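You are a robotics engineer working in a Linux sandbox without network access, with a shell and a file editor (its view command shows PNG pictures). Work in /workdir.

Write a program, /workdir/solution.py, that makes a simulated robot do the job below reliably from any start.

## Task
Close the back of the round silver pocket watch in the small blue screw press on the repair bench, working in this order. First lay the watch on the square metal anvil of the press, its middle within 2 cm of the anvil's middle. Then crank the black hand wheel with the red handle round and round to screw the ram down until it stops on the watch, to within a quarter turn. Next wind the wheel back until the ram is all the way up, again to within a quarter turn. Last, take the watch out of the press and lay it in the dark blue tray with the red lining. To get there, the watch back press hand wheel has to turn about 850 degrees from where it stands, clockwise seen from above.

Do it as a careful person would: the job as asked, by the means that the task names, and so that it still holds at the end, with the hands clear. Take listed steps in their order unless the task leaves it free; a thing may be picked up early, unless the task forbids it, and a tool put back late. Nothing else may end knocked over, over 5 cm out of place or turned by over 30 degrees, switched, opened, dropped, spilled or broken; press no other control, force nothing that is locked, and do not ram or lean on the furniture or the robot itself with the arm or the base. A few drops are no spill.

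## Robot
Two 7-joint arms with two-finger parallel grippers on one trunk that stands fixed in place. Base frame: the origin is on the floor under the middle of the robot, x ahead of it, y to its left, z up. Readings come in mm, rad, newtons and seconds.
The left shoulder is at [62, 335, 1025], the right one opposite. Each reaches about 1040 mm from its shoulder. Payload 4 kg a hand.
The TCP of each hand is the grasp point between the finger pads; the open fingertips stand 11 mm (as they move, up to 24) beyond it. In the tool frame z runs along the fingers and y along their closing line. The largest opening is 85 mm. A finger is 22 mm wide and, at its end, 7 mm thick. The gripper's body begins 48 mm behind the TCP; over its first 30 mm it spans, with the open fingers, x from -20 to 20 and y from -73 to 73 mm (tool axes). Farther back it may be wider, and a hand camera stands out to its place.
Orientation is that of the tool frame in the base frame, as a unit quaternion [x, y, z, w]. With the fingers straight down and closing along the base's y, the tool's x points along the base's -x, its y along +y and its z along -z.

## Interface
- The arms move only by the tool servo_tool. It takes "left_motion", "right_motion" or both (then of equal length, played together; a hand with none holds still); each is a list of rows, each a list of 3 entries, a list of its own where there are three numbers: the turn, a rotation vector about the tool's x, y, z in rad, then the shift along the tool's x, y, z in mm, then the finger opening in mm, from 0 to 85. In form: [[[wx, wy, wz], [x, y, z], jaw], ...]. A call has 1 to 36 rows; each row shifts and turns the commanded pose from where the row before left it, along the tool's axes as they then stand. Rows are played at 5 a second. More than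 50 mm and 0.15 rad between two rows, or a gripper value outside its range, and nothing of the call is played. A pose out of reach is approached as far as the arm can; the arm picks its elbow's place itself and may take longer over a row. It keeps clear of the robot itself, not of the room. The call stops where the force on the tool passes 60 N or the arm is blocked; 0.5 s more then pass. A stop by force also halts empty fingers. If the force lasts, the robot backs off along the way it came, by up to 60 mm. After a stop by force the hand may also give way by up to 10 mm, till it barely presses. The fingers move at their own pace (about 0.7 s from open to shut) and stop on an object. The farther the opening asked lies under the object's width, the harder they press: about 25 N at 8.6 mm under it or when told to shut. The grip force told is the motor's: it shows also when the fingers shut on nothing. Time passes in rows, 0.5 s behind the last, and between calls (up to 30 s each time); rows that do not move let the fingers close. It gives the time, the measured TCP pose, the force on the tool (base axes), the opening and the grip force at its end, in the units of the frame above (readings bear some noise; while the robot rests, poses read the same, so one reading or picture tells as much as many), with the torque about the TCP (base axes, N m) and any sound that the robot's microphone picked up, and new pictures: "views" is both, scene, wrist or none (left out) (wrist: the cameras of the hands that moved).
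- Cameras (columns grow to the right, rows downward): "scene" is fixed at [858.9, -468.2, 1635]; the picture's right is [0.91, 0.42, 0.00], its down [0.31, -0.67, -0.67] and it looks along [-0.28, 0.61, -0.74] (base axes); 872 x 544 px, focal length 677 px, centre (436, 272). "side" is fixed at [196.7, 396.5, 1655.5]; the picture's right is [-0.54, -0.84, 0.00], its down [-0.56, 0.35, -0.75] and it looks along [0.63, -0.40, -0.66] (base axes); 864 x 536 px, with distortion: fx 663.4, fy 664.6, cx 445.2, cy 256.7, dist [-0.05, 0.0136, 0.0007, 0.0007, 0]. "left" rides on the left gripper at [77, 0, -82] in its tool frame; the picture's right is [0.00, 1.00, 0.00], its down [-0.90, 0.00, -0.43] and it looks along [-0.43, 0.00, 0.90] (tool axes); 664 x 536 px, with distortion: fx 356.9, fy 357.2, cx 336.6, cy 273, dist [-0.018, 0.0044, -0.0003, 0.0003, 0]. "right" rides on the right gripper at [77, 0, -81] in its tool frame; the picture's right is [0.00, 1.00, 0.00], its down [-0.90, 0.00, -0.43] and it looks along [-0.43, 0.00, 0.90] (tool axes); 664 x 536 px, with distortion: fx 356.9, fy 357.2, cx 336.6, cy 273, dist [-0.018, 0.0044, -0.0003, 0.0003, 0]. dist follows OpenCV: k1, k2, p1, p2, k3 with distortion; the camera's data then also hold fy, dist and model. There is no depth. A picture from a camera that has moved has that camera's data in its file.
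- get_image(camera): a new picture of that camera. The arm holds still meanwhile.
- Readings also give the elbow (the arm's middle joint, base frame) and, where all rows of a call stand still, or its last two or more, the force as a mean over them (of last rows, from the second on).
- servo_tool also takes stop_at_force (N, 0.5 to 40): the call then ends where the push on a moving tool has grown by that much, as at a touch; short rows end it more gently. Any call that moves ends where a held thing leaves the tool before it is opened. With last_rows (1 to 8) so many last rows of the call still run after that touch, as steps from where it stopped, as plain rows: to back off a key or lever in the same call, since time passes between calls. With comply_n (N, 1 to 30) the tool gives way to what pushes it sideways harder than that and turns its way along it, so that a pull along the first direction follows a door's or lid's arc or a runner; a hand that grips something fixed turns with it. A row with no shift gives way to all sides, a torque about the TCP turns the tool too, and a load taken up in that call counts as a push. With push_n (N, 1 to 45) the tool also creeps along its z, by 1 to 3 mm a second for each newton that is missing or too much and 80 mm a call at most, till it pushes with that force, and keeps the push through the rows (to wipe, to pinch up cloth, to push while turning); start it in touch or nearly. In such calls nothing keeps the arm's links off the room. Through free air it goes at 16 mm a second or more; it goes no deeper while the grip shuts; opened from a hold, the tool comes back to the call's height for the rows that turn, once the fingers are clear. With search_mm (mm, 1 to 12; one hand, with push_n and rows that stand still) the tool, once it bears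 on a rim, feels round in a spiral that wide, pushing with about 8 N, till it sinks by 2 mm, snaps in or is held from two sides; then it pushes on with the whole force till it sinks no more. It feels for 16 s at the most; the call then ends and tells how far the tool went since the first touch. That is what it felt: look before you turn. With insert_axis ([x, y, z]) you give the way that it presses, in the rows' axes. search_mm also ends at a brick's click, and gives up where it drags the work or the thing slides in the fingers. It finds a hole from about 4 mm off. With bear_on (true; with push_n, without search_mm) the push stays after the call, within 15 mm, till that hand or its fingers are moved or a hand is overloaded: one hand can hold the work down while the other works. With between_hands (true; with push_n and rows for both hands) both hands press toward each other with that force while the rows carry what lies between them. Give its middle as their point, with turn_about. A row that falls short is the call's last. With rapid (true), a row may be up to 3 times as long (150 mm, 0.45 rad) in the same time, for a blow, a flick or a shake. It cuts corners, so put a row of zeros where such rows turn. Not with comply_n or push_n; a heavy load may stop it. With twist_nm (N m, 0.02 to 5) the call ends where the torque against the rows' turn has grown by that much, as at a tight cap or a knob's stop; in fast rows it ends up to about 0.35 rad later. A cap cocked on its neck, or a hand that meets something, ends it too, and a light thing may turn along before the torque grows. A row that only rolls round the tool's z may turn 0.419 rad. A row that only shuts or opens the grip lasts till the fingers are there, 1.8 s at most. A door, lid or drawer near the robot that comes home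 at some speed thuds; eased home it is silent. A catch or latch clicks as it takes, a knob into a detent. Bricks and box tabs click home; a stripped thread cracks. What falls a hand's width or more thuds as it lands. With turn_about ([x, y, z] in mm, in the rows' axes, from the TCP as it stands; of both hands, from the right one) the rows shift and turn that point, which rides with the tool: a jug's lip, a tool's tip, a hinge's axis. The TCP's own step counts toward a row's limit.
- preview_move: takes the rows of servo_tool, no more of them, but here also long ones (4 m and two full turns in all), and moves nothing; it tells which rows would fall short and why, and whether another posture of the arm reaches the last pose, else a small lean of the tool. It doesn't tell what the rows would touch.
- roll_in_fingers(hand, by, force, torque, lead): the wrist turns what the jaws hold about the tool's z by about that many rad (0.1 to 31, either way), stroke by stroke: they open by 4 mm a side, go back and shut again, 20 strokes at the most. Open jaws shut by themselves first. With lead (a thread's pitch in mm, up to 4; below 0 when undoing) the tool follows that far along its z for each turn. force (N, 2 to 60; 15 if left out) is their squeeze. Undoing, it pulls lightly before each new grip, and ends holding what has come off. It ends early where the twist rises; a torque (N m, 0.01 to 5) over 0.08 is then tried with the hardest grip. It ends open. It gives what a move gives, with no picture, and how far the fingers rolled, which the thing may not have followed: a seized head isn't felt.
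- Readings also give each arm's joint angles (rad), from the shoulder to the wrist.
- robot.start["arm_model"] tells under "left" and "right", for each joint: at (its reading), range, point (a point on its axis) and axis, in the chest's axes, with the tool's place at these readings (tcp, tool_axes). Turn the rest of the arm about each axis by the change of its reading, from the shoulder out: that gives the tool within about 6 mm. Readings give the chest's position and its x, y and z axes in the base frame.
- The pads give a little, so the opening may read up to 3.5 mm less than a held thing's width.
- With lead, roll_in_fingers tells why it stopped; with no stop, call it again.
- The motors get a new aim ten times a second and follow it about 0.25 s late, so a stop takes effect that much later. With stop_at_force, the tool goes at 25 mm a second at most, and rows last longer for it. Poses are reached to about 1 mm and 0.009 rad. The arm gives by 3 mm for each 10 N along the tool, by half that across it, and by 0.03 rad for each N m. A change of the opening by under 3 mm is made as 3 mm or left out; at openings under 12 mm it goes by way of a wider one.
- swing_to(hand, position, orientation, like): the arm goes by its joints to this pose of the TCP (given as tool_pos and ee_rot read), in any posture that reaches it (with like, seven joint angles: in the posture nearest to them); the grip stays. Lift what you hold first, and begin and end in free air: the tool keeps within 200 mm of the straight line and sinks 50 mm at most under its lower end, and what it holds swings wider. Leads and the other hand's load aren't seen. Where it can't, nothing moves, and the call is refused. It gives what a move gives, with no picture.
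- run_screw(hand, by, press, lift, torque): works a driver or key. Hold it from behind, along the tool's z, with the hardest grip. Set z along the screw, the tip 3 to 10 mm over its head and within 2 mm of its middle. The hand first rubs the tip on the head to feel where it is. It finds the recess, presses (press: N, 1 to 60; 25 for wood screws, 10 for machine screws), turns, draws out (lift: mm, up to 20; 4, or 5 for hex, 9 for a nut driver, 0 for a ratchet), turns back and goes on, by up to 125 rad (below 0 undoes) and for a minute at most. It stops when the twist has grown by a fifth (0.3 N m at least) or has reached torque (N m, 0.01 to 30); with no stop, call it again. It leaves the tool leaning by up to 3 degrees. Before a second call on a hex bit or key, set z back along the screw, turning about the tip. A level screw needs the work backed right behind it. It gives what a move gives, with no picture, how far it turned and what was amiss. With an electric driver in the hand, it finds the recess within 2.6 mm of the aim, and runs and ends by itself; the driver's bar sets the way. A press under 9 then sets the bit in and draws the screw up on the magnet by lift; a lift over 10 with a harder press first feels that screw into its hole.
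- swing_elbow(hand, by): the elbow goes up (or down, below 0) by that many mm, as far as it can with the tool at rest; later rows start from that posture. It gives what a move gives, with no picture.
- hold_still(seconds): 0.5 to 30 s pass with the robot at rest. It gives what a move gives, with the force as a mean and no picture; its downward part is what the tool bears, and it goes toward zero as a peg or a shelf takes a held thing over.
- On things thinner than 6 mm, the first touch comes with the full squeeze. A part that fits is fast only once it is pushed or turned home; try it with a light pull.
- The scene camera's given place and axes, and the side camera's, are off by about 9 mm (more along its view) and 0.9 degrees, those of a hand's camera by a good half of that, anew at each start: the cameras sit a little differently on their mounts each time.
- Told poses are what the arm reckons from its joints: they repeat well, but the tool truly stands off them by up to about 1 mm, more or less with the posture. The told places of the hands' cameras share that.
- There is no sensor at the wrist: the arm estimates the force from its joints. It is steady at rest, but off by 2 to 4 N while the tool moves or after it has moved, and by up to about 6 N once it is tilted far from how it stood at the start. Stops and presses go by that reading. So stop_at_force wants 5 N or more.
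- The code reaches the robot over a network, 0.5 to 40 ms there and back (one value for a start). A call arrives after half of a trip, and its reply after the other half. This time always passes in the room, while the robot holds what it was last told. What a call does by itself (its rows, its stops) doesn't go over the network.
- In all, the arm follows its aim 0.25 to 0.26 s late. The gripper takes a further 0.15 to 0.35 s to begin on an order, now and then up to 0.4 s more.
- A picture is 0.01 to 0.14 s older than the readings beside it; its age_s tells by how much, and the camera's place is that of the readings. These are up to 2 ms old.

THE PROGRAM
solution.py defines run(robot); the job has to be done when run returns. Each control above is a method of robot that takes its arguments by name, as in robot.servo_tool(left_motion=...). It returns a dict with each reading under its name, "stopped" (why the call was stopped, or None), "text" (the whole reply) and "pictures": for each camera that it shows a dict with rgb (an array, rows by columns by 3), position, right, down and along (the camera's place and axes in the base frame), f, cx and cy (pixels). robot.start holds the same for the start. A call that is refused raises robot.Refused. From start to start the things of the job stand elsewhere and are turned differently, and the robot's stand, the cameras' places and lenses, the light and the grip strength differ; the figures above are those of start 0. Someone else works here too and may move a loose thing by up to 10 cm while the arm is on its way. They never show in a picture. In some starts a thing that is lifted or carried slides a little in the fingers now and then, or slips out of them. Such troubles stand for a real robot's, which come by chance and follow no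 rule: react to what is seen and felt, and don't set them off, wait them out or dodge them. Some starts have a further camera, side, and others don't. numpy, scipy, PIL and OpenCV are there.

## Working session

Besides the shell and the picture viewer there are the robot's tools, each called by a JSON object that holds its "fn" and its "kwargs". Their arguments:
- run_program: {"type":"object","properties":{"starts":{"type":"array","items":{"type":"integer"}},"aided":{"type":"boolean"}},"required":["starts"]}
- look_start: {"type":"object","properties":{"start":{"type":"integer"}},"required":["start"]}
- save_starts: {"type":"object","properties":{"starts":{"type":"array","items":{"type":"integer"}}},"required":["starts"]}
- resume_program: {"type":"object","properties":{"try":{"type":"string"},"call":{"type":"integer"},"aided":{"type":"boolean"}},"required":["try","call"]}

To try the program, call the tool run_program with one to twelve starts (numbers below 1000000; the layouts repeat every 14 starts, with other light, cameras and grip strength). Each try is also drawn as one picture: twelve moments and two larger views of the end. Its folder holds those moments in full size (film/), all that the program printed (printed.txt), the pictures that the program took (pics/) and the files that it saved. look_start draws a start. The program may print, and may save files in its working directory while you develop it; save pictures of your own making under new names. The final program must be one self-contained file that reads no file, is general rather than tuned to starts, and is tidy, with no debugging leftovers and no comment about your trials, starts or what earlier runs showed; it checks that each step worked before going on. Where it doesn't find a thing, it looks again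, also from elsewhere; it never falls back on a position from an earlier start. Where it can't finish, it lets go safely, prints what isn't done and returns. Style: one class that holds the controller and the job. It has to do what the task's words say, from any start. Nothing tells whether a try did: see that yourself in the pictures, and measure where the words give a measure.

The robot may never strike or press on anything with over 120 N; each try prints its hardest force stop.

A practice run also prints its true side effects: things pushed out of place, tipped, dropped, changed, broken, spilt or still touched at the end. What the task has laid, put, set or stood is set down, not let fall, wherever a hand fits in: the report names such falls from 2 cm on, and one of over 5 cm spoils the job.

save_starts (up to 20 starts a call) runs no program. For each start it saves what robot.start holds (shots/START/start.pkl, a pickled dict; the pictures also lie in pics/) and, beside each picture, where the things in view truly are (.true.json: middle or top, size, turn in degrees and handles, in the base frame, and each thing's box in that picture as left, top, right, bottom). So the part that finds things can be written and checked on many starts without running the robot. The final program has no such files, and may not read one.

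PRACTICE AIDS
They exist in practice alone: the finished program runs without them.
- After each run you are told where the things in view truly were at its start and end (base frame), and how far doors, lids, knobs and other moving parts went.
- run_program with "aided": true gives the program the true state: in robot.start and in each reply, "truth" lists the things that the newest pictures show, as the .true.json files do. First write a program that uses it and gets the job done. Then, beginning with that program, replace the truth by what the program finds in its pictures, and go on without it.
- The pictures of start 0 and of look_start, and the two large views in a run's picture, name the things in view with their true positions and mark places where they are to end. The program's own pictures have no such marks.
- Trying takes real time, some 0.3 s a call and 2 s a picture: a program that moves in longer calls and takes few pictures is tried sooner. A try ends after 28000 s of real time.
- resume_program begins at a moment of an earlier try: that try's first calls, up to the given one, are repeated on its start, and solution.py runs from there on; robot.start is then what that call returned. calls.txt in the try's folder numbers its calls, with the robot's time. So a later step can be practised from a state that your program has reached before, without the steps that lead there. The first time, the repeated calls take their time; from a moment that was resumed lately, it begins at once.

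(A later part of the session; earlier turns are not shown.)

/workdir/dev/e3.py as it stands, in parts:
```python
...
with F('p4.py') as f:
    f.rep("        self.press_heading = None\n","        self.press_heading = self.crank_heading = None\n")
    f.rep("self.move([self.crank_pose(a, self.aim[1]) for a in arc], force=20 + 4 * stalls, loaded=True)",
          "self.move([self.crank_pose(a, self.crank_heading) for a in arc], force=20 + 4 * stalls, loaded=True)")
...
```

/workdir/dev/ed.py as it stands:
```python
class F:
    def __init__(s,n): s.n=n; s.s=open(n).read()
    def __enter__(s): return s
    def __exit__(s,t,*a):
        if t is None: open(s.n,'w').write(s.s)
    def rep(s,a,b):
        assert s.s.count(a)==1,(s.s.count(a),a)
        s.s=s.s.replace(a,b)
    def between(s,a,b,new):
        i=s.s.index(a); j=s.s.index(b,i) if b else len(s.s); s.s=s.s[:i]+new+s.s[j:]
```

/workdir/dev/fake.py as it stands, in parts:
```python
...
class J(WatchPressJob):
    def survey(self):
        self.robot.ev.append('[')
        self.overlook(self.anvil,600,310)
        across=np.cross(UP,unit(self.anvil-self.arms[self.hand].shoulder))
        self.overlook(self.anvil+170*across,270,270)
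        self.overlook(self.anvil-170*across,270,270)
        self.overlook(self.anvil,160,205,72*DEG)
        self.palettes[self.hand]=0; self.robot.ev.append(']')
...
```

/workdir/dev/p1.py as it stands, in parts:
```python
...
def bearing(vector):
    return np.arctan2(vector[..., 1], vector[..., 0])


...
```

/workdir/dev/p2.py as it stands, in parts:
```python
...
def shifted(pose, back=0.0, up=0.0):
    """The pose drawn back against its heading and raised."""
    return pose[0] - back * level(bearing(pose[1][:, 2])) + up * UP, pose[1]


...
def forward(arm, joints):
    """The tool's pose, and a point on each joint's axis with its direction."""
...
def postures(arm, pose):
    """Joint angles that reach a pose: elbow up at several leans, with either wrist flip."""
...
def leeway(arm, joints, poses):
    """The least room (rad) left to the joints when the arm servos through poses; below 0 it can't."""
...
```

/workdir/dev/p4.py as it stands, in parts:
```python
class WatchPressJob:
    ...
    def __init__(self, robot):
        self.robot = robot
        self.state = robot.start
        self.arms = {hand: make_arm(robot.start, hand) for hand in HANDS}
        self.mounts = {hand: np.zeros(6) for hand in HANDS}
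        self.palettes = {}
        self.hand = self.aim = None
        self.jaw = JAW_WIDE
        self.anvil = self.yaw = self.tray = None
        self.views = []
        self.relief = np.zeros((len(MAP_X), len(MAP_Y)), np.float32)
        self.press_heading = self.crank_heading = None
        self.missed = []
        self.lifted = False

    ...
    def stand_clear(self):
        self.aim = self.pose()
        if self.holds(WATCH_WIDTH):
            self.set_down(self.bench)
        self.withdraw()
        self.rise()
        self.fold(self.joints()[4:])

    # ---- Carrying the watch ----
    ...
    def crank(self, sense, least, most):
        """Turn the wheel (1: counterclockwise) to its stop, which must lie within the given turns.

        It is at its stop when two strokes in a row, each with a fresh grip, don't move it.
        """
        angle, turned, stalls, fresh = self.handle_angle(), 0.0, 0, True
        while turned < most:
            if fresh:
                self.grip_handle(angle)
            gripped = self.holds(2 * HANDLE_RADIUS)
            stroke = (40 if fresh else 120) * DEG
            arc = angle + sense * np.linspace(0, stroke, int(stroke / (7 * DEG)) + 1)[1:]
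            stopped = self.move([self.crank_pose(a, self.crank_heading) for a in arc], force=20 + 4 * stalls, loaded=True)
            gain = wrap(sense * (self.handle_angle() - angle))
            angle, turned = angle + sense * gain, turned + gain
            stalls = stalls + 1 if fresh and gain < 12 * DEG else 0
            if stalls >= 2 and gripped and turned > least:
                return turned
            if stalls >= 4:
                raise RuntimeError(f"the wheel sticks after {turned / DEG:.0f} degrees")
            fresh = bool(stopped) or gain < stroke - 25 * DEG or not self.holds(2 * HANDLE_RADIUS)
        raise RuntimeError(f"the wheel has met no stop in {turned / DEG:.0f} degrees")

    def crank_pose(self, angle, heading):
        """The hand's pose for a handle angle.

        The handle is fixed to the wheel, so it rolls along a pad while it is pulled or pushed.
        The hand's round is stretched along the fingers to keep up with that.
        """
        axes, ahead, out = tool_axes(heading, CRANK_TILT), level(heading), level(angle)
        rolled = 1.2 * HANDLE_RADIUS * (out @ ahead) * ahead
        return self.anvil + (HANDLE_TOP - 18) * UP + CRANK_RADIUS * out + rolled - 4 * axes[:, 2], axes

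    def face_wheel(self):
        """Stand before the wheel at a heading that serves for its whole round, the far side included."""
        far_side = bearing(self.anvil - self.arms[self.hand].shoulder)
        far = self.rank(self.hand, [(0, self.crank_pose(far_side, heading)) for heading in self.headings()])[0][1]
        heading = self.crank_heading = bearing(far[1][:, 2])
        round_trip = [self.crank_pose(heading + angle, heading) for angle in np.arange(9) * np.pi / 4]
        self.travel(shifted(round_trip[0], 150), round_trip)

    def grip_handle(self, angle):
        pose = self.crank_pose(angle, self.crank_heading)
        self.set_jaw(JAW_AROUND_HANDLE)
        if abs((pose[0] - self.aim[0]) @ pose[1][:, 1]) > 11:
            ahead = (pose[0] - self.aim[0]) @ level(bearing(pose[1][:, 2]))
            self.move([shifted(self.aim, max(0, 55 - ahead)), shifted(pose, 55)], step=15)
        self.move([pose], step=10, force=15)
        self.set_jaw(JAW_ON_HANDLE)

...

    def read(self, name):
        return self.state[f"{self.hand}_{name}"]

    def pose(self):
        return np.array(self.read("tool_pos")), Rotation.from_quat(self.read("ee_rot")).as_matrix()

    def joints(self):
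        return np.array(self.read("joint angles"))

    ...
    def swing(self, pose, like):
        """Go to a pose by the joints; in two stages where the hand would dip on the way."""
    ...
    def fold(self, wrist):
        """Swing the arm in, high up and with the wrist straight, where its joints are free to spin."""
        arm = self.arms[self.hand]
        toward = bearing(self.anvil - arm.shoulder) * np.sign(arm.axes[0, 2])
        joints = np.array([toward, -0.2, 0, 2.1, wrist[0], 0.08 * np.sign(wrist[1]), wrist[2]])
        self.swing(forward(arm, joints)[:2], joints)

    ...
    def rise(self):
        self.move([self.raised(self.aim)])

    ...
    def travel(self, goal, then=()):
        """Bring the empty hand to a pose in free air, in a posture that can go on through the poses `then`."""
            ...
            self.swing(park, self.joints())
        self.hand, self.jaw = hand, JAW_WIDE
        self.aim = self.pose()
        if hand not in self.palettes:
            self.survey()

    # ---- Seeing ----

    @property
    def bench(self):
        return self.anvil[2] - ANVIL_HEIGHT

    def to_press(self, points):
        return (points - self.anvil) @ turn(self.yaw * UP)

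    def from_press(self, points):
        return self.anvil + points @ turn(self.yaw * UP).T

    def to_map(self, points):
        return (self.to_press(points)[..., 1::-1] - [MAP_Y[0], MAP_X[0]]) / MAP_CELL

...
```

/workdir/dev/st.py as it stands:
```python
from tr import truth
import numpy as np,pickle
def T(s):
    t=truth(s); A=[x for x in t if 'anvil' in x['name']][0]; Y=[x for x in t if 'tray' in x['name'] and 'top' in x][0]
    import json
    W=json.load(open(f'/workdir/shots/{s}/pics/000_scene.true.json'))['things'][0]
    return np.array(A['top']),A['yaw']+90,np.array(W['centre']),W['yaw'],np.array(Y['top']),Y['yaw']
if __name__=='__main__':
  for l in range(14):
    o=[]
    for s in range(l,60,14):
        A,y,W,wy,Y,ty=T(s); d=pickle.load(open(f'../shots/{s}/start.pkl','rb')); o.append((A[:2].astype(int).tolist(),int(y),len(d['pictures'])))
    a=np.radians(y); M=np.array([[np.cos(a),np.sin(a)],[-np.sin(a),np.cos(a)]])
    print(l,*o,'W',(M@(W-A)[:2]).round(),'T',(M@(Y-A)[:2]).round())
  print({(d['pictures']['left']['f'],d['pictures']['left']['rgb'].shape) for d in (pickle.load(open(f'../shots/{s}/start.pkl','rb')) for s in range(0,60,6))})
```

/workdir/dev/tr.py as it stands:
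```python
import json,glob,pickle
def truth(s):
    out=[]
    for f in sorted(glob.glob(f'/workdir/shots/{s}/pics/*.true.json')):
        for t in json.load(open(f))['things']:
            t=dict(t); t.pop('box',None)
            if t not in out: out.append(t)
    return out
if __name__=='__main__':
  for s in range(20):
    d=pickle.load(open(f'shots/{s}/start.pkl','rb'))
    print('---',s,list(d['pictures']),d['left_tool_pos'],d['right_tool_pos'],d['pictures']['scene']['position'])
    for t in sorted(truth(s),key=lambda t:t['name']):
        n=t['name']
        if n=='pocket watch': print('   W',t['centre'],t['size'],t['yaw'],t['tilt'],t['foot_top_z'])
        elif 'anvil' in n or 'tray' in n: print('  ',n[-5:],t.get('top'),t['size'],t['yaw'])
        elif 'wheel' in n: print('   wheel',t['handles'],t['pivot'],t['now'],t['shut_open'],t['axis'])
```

{"fn": "run_program", "kwargs": {"starts": [8,13,115], "aided": true}}

```text
start 8: the program ran to its end; ended at 105 s after 57 calls; force stops 0; side effects: none; picture: runs/018_start8/film.png
truly, at the start (base frame, mm): pocket watch middle [781.0, -155.0, 863.0], turned 119.0 degrees; watch press anvil top [933.0, -268.0, 884.0], turned -142.0 degrees; watch back press hand wheel middle [936.0, -273.0, 1047.0], turned to 180.0 degrees (shut 0.0, open 1300.0); finished repairs tray top [657.0, -311.0, 860.0], turned -15.0 degrees; pendant middle [350.0, -433.0, 863.0], turned 98.0 degrees; solder reel middle [498.0, -377.0, 869.0], turned 38.0 degrees; pendant middle [280.0, -488.0, 863.0], turned 38.0 degrees; gift plaque middle [521.0, -245.0, 860.0], turned -142.0 degrees; gift plaque middle [607.0, -177.0, 860.0], turned -142.0 degrees; locket middle [203.0, -536.0, 863.0], turned 18.0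 degrees
truly, at the end (base frame, mm): pocket watch middle [660.0, -312.0, 867.0], turned 106.0 degrees; watch press anvil top [933.0, -268.0, 884.0], turned -142.0 degrees; watch back press hand wheel middle [936.0, -273.0, 1047.0], turned to 180.0 degrees (shut 0.0, open 1300.0); finished repairs tray top [657.0, -311.0, 860.0], turned -15.0 degrees; engraving pen switch middle [752.0, -436.0, 1026.0], slid to -0.0 (shut 0.0, open 2.0); engraving pen middle [750.0, -437.0, 944.0], turned -142.0 degrees; solder reel middle [498.0, -377.0, 869.0], turned 38.0 degrees; gift plaque middle [521.0, -245.0, 860.0], turned -142.0 degrees; finished repairs tray middle [657.0, -311.0, 866.0], turned -15.0 degrees; watch box middle [871.0, -529.0, 1321.0], turned -140.0 degrees; watch box lid middle [871.0, -529.0, 1347.0], turned to -0.0 degrees (shut 0.0, open 105.0); gift plaque middle [607.0, -177.0, 860.0], turned -142.0 degrees; soldering iron middle [560.0, -675.0, 978.0], turned 38.0 degrees; watch box middle [955.0, -455.0, 1321.0], turned -142.0 degrees; soldering station switch middle [596.0, -568.0, 883.0], slid to -0.0 (shut 0.0, open 2.0); watch box lid middle [955.0, -455.0, 1347.0], turned to -0.0 degrees (shut 0.0, open 105.0)
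truly, parts that move: watch back press hand wheel turns from 0 (shut) to 1300 (open) degrees: 180 at the start, 180 to 180 on the way, 180 at the end; engraving pen switch slides from 0 (shut) to 2 (open) mm: -0 at the start, -0 to -0 on the way, -0 at the end; watch box lid turns from 0 (shut) to 105 (open) degrees: -0 at the start, -0 to -0 on the way, -0 at the end; soldering station switch slides from 0 (shut) to 2 (open) mm: -0 at the start, -0 to -0 on the way, -0 at the end; watch box lid turns from 0 (shut) to 105 (open) degrees: -0 at the start, -0 to -0 on the way, -0 at the end; watch box lid turns from 0 (shut) to 105 (open) degrees: -0 at the start, -0 to -0 on the way, -0 at the end; watch back press ram slides from 0 (shut) to 36 (open) mm: 5 at the start, 5 to 5 on the way, 5 at the end; demagnetiser key slides from 0 (shut) to 2 (open) mm: -0 at the start, -0 to -0 on the way, -0 at the end
Done: lay the watch on the anvil
Done: screw the ram down onto the watch
Done: wind the ram all the way up
Done: lay the watch in the tray
cpu 9

start 13: the program ran to its end; ended at 113 s after 65 calls; force stops 0; side effects: none; picture: runs/018_start13/film.png
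truly, at the start (base frame, mm): pocket watch middle [712.0, -179.0, 848.0], turned 105.0 degrees; watch press anvil top [945.0, -133.0, 869.0], turned -134.0 degrees; watch back press hand wheel middle [948.0, -136.0, 1032.0], turned to 180.0 degrees (shut 0.0, open 1300.0); finished repairs tray top [607.0, -372.0, 845.0], turned 148.0 degrees; pocket watch middle [680.0, -74.0, 848.0], turned -129.0 degrees; gift plaque middle [526.0, -218.0, 845.0], turned -134.0 degrees; gift plaque middle [450.0, -297.0, 845.0], turned -134.0 degrees; pocket watch middle [750.0, -3.0, 848.0], turned -129.0 degrees; pendant middle [389.0, -373.0, 848.0], turned 106.0 degrees
truly, at the end (base frame, mm): pocket watch middle [608.0, -373.0, 852.0], turned 87.0 degrees; watch press anvil top [945.0, -133.0, 869.0], turned -134.0 degrees; watch back press hand wheel middle [948.0, -136.0, 1032.0], turned to 180.0 degrees (shut 0.0, open 1300.0); finished repairs tray top [607.0, -372.0, 845.0], turned 148.0 degrees; engraving pen switch middle [787.0, -323.0, 1011.0], slid to -0.0 (shut 0.0, open 2.0); engraving pen middle [786.0, -324.0, 929.0], turned -134.0 degrees; gift plaque middle [526.0, -218.0, 845.0], turned -134.0 degrees; gift plaque middle [450.0, -297.0, 845.0], turned -134.0 degrees; finished repairs tray middle [607.0, -372.0, 851.0], turned 148.0 degrees; watch box middle [918.0, -399.0, 1306.0], turned -132.0 degrees; watch box lid middle [918.0, -399.0, 1332.0], turned to -0.0 degrees (shut 0.0, open 105.0); soldering iron middle [629.0, -586.0, 963.0], turned 46.0 degrees; jump rings packet middle [670.0, -644.0, 1295.0], turned -142.0 degrees; solder reel middle [444.0, -431.0, 854.0], turned 46.0 degrees; pocket watch middle [680.0, -74.0, 848.0], turned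 -129.0 degrees; pendant middle [389.0, -373.0, 848.0], turned 106.0 degrees
truly, parts that move: watch back press hand wheel turns from 0 (shut) to 1300 (open) degrees: 180 at the start, 180 to 180 on the way, 180 at the end; engraving pen switch slides from 0 (shut) to 2 (open) mm: -0 at the start, -0 to -0 on the way, -0 at the end; watch box lid turns from 0 (shut) to 105 (open) degrees: -0 at the start, -0 to -0 on the way, -0 at the end; soldering station switch slides from 0 (shut) to 2 (open) mm: -0 at the start, -0 to -0 on the way, -0 at the end; watch box lid turns from 0 (shut) to 105 (open) degrees: -0 at the start, -0 to -0 on the way, -0 at the end; watch box lid turns from 0 (shut) to 105 (open) degrees: -0 at the start, -0 to -0 on the way, -0 at the end; watch back press ram slides from 0 (shut) to 36 (open) mm: 5 at the start, 5 to 5 on the way, 5 at the end; demagnetiser key slides from 0 (shut) to 2 (open) mm: -0 at the start, -0 to -0 on the way, -0 at the end
Done: lay the watch on the anvil
Done: screw the ram down onto the watch
Done: wind the ram all the way up
Done: lay the watch in the tray
cpu 12

start 115: the program ran to its end; ended at 113 s after 63 calls; force stops 0; side effects: none; picture: runs/018_start115/film.png
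truly, at the start (base frame, mm): pocket watch middle [791.0, -68.0, 847.0], turned 50.0 degrees; watch press anvil top [921.0, -141.0, 869.0], turned -136.0 degrees; watch back press hand wheel middle [925.0, -145.0, 1031.0], turned to 180.0 degrees (shut 0.0, open 1300.0); finished repairs tray top [696.0, -182.0, 845.0], turned 76.0 degrees; pendant middle [360.0, -368.0, 848.0], turned 104.0 degrees; solder reel middle [497.0, -294.0, 853.0], turned 44.0 degrees; gift plaque middle [585.0, -83.0, 845.0], turned -136.0 degrees; gift plaque middle [506.0, -160.0, 845.0], turned -136.0 degrees; pendant middle [295.0, -431.0, 848.0], turned 44.0 degrees
truly, at the end (base frame, mm): pocket watch middle [696.0, -184.0, 851.0], turned 62.0 degrees; watch press anvil top [921.0, -141.0, 869.0], turned -136.0 degrees; watch back press hand wheel middle [925.0, -145.0, 1031.0], turned to 180.0 degrees (shut 0.0, open 1300.0); finished repairs tray top [696.0, -182.0, 845.0], turned 76.0 degrees; engraving pen switch middle [759.0, -328.0, 1011.0], slid to -0.0 (shut 0.0, open 2.0); engraving pen middle [758.0, -329.0, 929.0], turned -136.0 degrees; solder reel middle [497.0, -294.0, 853.0], turned 44.0 degrees; gift plaque middle [506.0, -160.0, 845.0], turned -136.0 degrees; gift plaque middle [585.0, -83.0, 845.0], turned -136.0 degrees; finished repairs tray middle [696.0, -182.0, 851.0], turned 76.0 degrees; watch box middle [888.0, -407.0, 1306.0], turned -133.0 degrees; watch box lid middle [888.0, -407.0, 1331.0], turned to -0.0 degrees (shut 0.0, open 105.0); soldering iron middle [594.0, -586.0, 963.0], turned 44.0 degrees; soldering station switch middle [619.0, -476.0, 868.0], slid to -0.0 (shut 0.0, open 2.0); pendant middle [360.0, -368.0, 848.0], turned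 104.0 degrees; watch box middle [964.0, -325.0, 1306.0], turned -135.0 degrees
truly, parts that move: watch back press hand wheel turns from 0 (shut) to 1300 (open) degrees: 180 at the start, 180 to 180 on the way, 180 at the end; engraving pen switch slides from 0 (shut) to 2 (open) mm: -0 at the start, -0 to -0 on the way, -0 at the end; watch box lid turns from 0 (shut) to 105 (open) degrees: -0 at the start, -0 to -0 on the way, -0 at the end; soldering station switch slides from 0 (shut) to 2 (open) mm: -0 at the start, -0 to -0 on the way, -0 at the end; watch box lid turns from 0 (shut) to 105 (open) degrees: -0 at the start, -0 to -0 on the way, -0 at the end; watch box lid turns from 0 (shut) to 105 (open) degrees: -0 at the start, -0 to -0 on the way, -0 at the end; anklet bells drawer slides from 0 (shut) to 115 (open) mm: 0 at the start, 0 to 0 on the way, 0 at the end; watch back press ram slides from 0 (shut) to 36 (open) mm: 5 at the start, 5 to 5 on the way, 5 at the end
Done: lay the watch on the anvil
Done: screw the ram down onto the watch
Done: wind the ram all the way up
Done: lay the watch in the tray
cpu 9
```

```bash
cd /workdir/dev; cat > e4.py <<'E'
from ed import F
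with F('p4.py') as f:
    f.rep("        self.press_heading = self.crank_heading = None\n","        self.press_heading = None\n")
    f.rep("self.crank_pose(a, self.crank_heading) for a in arc","self.crank_pose(a) for a in arc")
    f.rep("def crank_pose(self, angle, heading):\n        \"\"\"The hand's pose for a handle angle.","def crank_pose(self, angle):\n        \"\"\"The hand's pose for a handle angle, pointing away from the shoulder for the longest reach.")
    f.rep("        axes, ahead, out = tool_axes","        heading = bearing(self.anvil - self.arms[self.hand].shoulder)\n        axes, ahead, out = tool_axes")
    f.between("    def face_wheel(self):","    def grip_handle",'''    def face_wheel(self):
        far_side = bearing(self.anvil - self.arms[self.hand].shoulder)
        round_trip = [self.crank_pose(far_side + angle) for angle in np.arange(9) * np.pi / 4]
        self.travel(shifted(round_trip[0], 150), round_trip)

''')
    f.rep("pose = self.crank_pose(angle, self.crank_heading)","pose = self.crank_pose(angle)")
    f.rep('''        self.rise()
        if np.abs(joints - self.joints())[2::2].max() > 0.6:
''','''        """Swing to a pose; by way of the folded arm if joints must spin or the hand would swing wide."""
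        self.rise()
        halfway = forward(self.arms[self.hand], (self.joints() + joints) / 2)[0]
        bulge = np.linalg.norm(halfway - (self.aim[0] + pose[0]) / 2)
        if bulge > 50 or np.abs(joints - self.joints())[2::2].max() > 0.6:
''')
E
python e4.py; sed -i 's/self\.arms\[self\.hand\]/self.arm/g' p4.py p5.py; python - <<'E'
from ed import F
with F('p4.py') as f:
    f.rep('''    def read(self, name):''','''    @property
    def arm(self):
        return self.arms[self.hand]

    def read(self, name):''')
E
grep -n "self.arm$" p4.py p5.py; python fake.py 0 28 | cut -c1-100
python - <<'E'
from st import T
import numpy as np
o=[]
for n in range(60):
    A=T(n)[0]; d=min(np.hypot(A[0]-62,A[1]-s) for s in (335,-335)); o.append((round(float(np.hypot(d+47-287.4,A[2]+197.5+116-1025))),round(float(d))))
print(sorted(o)[:3],sorted(o)[-6:])
E
```

```text
p4.py:405:        arm = self.arm
p4.py:418:        arm = self.arm
0 [SSs]|l-10||l-20| room 0.28 elb 444 dev 70 sink 7 clr 64 
1 [SSs]|l-5||l-30| room 0.31 elb 332 dev 107 sink 1 clr 91 
2 .S|r20||r-5| room 0.08 elb 423 dev 56 sink 2 clr 58 
3 [SSs]S|r30|S|r30|s room 0.18 elb 236 dev 83 sink 17 clr 73 
4 [SSs]S|l0||l0| room 0.21 elb 394 dev 71 sink 0 clr 52 
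5 .|l-10||l-40| room 0.32 elb 346 dev 101 sink 26 clr 86 
6 [SSs]|l-10||l-35| room 0.24 elb 299 dev 44 sink 0 clr 95 
7 [SSs]|l5||l-5| room 0.08 elb 443 dev 29 sink 0 clr 105 
8 .S|r30||r30| room 0.27 elb 309 dev 53 sink 14 clr 106 
9 .S|r25|SS|r25| room 0.25 elb 366 dev 46 sink 24 clr 69 
10 .S|l-5||l-5| room 0.33 elb 323 dev 125 sink 23 clr 65 
11 [SSs]S|r25|S|r25|s room 0.15 elb 235 dev 107 sink 20 clr 54 
12 .|r30||r-45| room 0.10 elb 456 dev 91 sink 29 clr 85 
13 .S|r30||r10| room 0.11 elb 339 dev 61 sink 18 clr 107 
14 [SSs]|l-10||l-20| room 0.26 elb 318 dev 110 sink 0 clr 54 
15 [SSs]|l5||l-10| room 0.17 elb 438 dev 55 sink 0 clr 97 
16 [SSs]S|r20||r30| room 0.13 elb 424 dev 58 sink 2 clr 56 
17 [SSs]S|r30|S|r30|s room 0.12 elb 235 dev 84 sink 18 clr 71 
18 .S|l0||l0| room 0.27 elb 393 dev 70 sink 25 clr 52 
19 .|l-10||l-40| room 0.32 elb 347 dev 101 sink 25 clr 86 
20 [SSs]|l-10||l-35| room 0.32 elb 298 dev 44 sink 2 clr 95 
21 [SSs]|l5||l-5| room 0.12 elb 441 dev 30 sink 2 clr 101 
22 .S|r30||r30| room 0.09 elb 312 dev 52 sink 11 clr 107 
23 .S|r25||r25|s room 0.06 elb 354 dev 45 sink 21 clr 107 
24 [SSs]S|l-5||l-5| room 0.31 elb 319 dev 126 sink 2 clr 65 
25 [SSs]|l-15||l-20| room 0.23 elb 326 dev 110 sink 0 clr 41 
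26 [SSs]S|l10||l0| room 0.19 elb 318 dev 112 sink 0 clr 101 
27 [SSs]S|l-10|s|l-35| room 0.20 elb 282 dev 171 sink 0 clr 80 
[(476, 688), (506, 720), (533, 747)] [(680, 901), (680, 901), (684, 906), (722, 941), (722, 941), (722, 941)]
```

```bash
cd /workdir/dev; python - <<'E'
from ed import F
with F('p4.py') as f:
    f.rep('''        arm = self.arm
        toward = bearing(self.anvil - arm.shoulder) * np.sign(arm.axes[0, 2])''','''        toward = bearing(self.anvil - self.arm.shoulder) * np.sign(self.arm.axes[0, 2])''')
    f.rep("self.swing(forward(arm, joints)[:2], joints)","self.swing(forward(self.arm, joints)[:2], joints)")
    f.rep('''        arm = self.arm
        scored = [(min(leeway(arm, joints, then), 0.4) - 0.03 * abs(joints[2]), joints)
                  for joints in postures(arm, pose)]''','''        scored = [(min(leeway(self.arm, joints, then), 0.4) - 0.03 * abs(joints[2]), joints)
                  for joints in postures(self.arm, pose)]''')
E
python fake.py 0 2; cat p1.py p2.py p3.py p4.py p5.py harness.py > ../solution.py
```

```text
0 [SSs]|l-10||l-20| room 0.28 elb 444 dev 71 sink 8 clr 64 
1 [SSs]|l-5||l-30| room 0.31 elb 332 dev 107 sink 1 clr 91 
```

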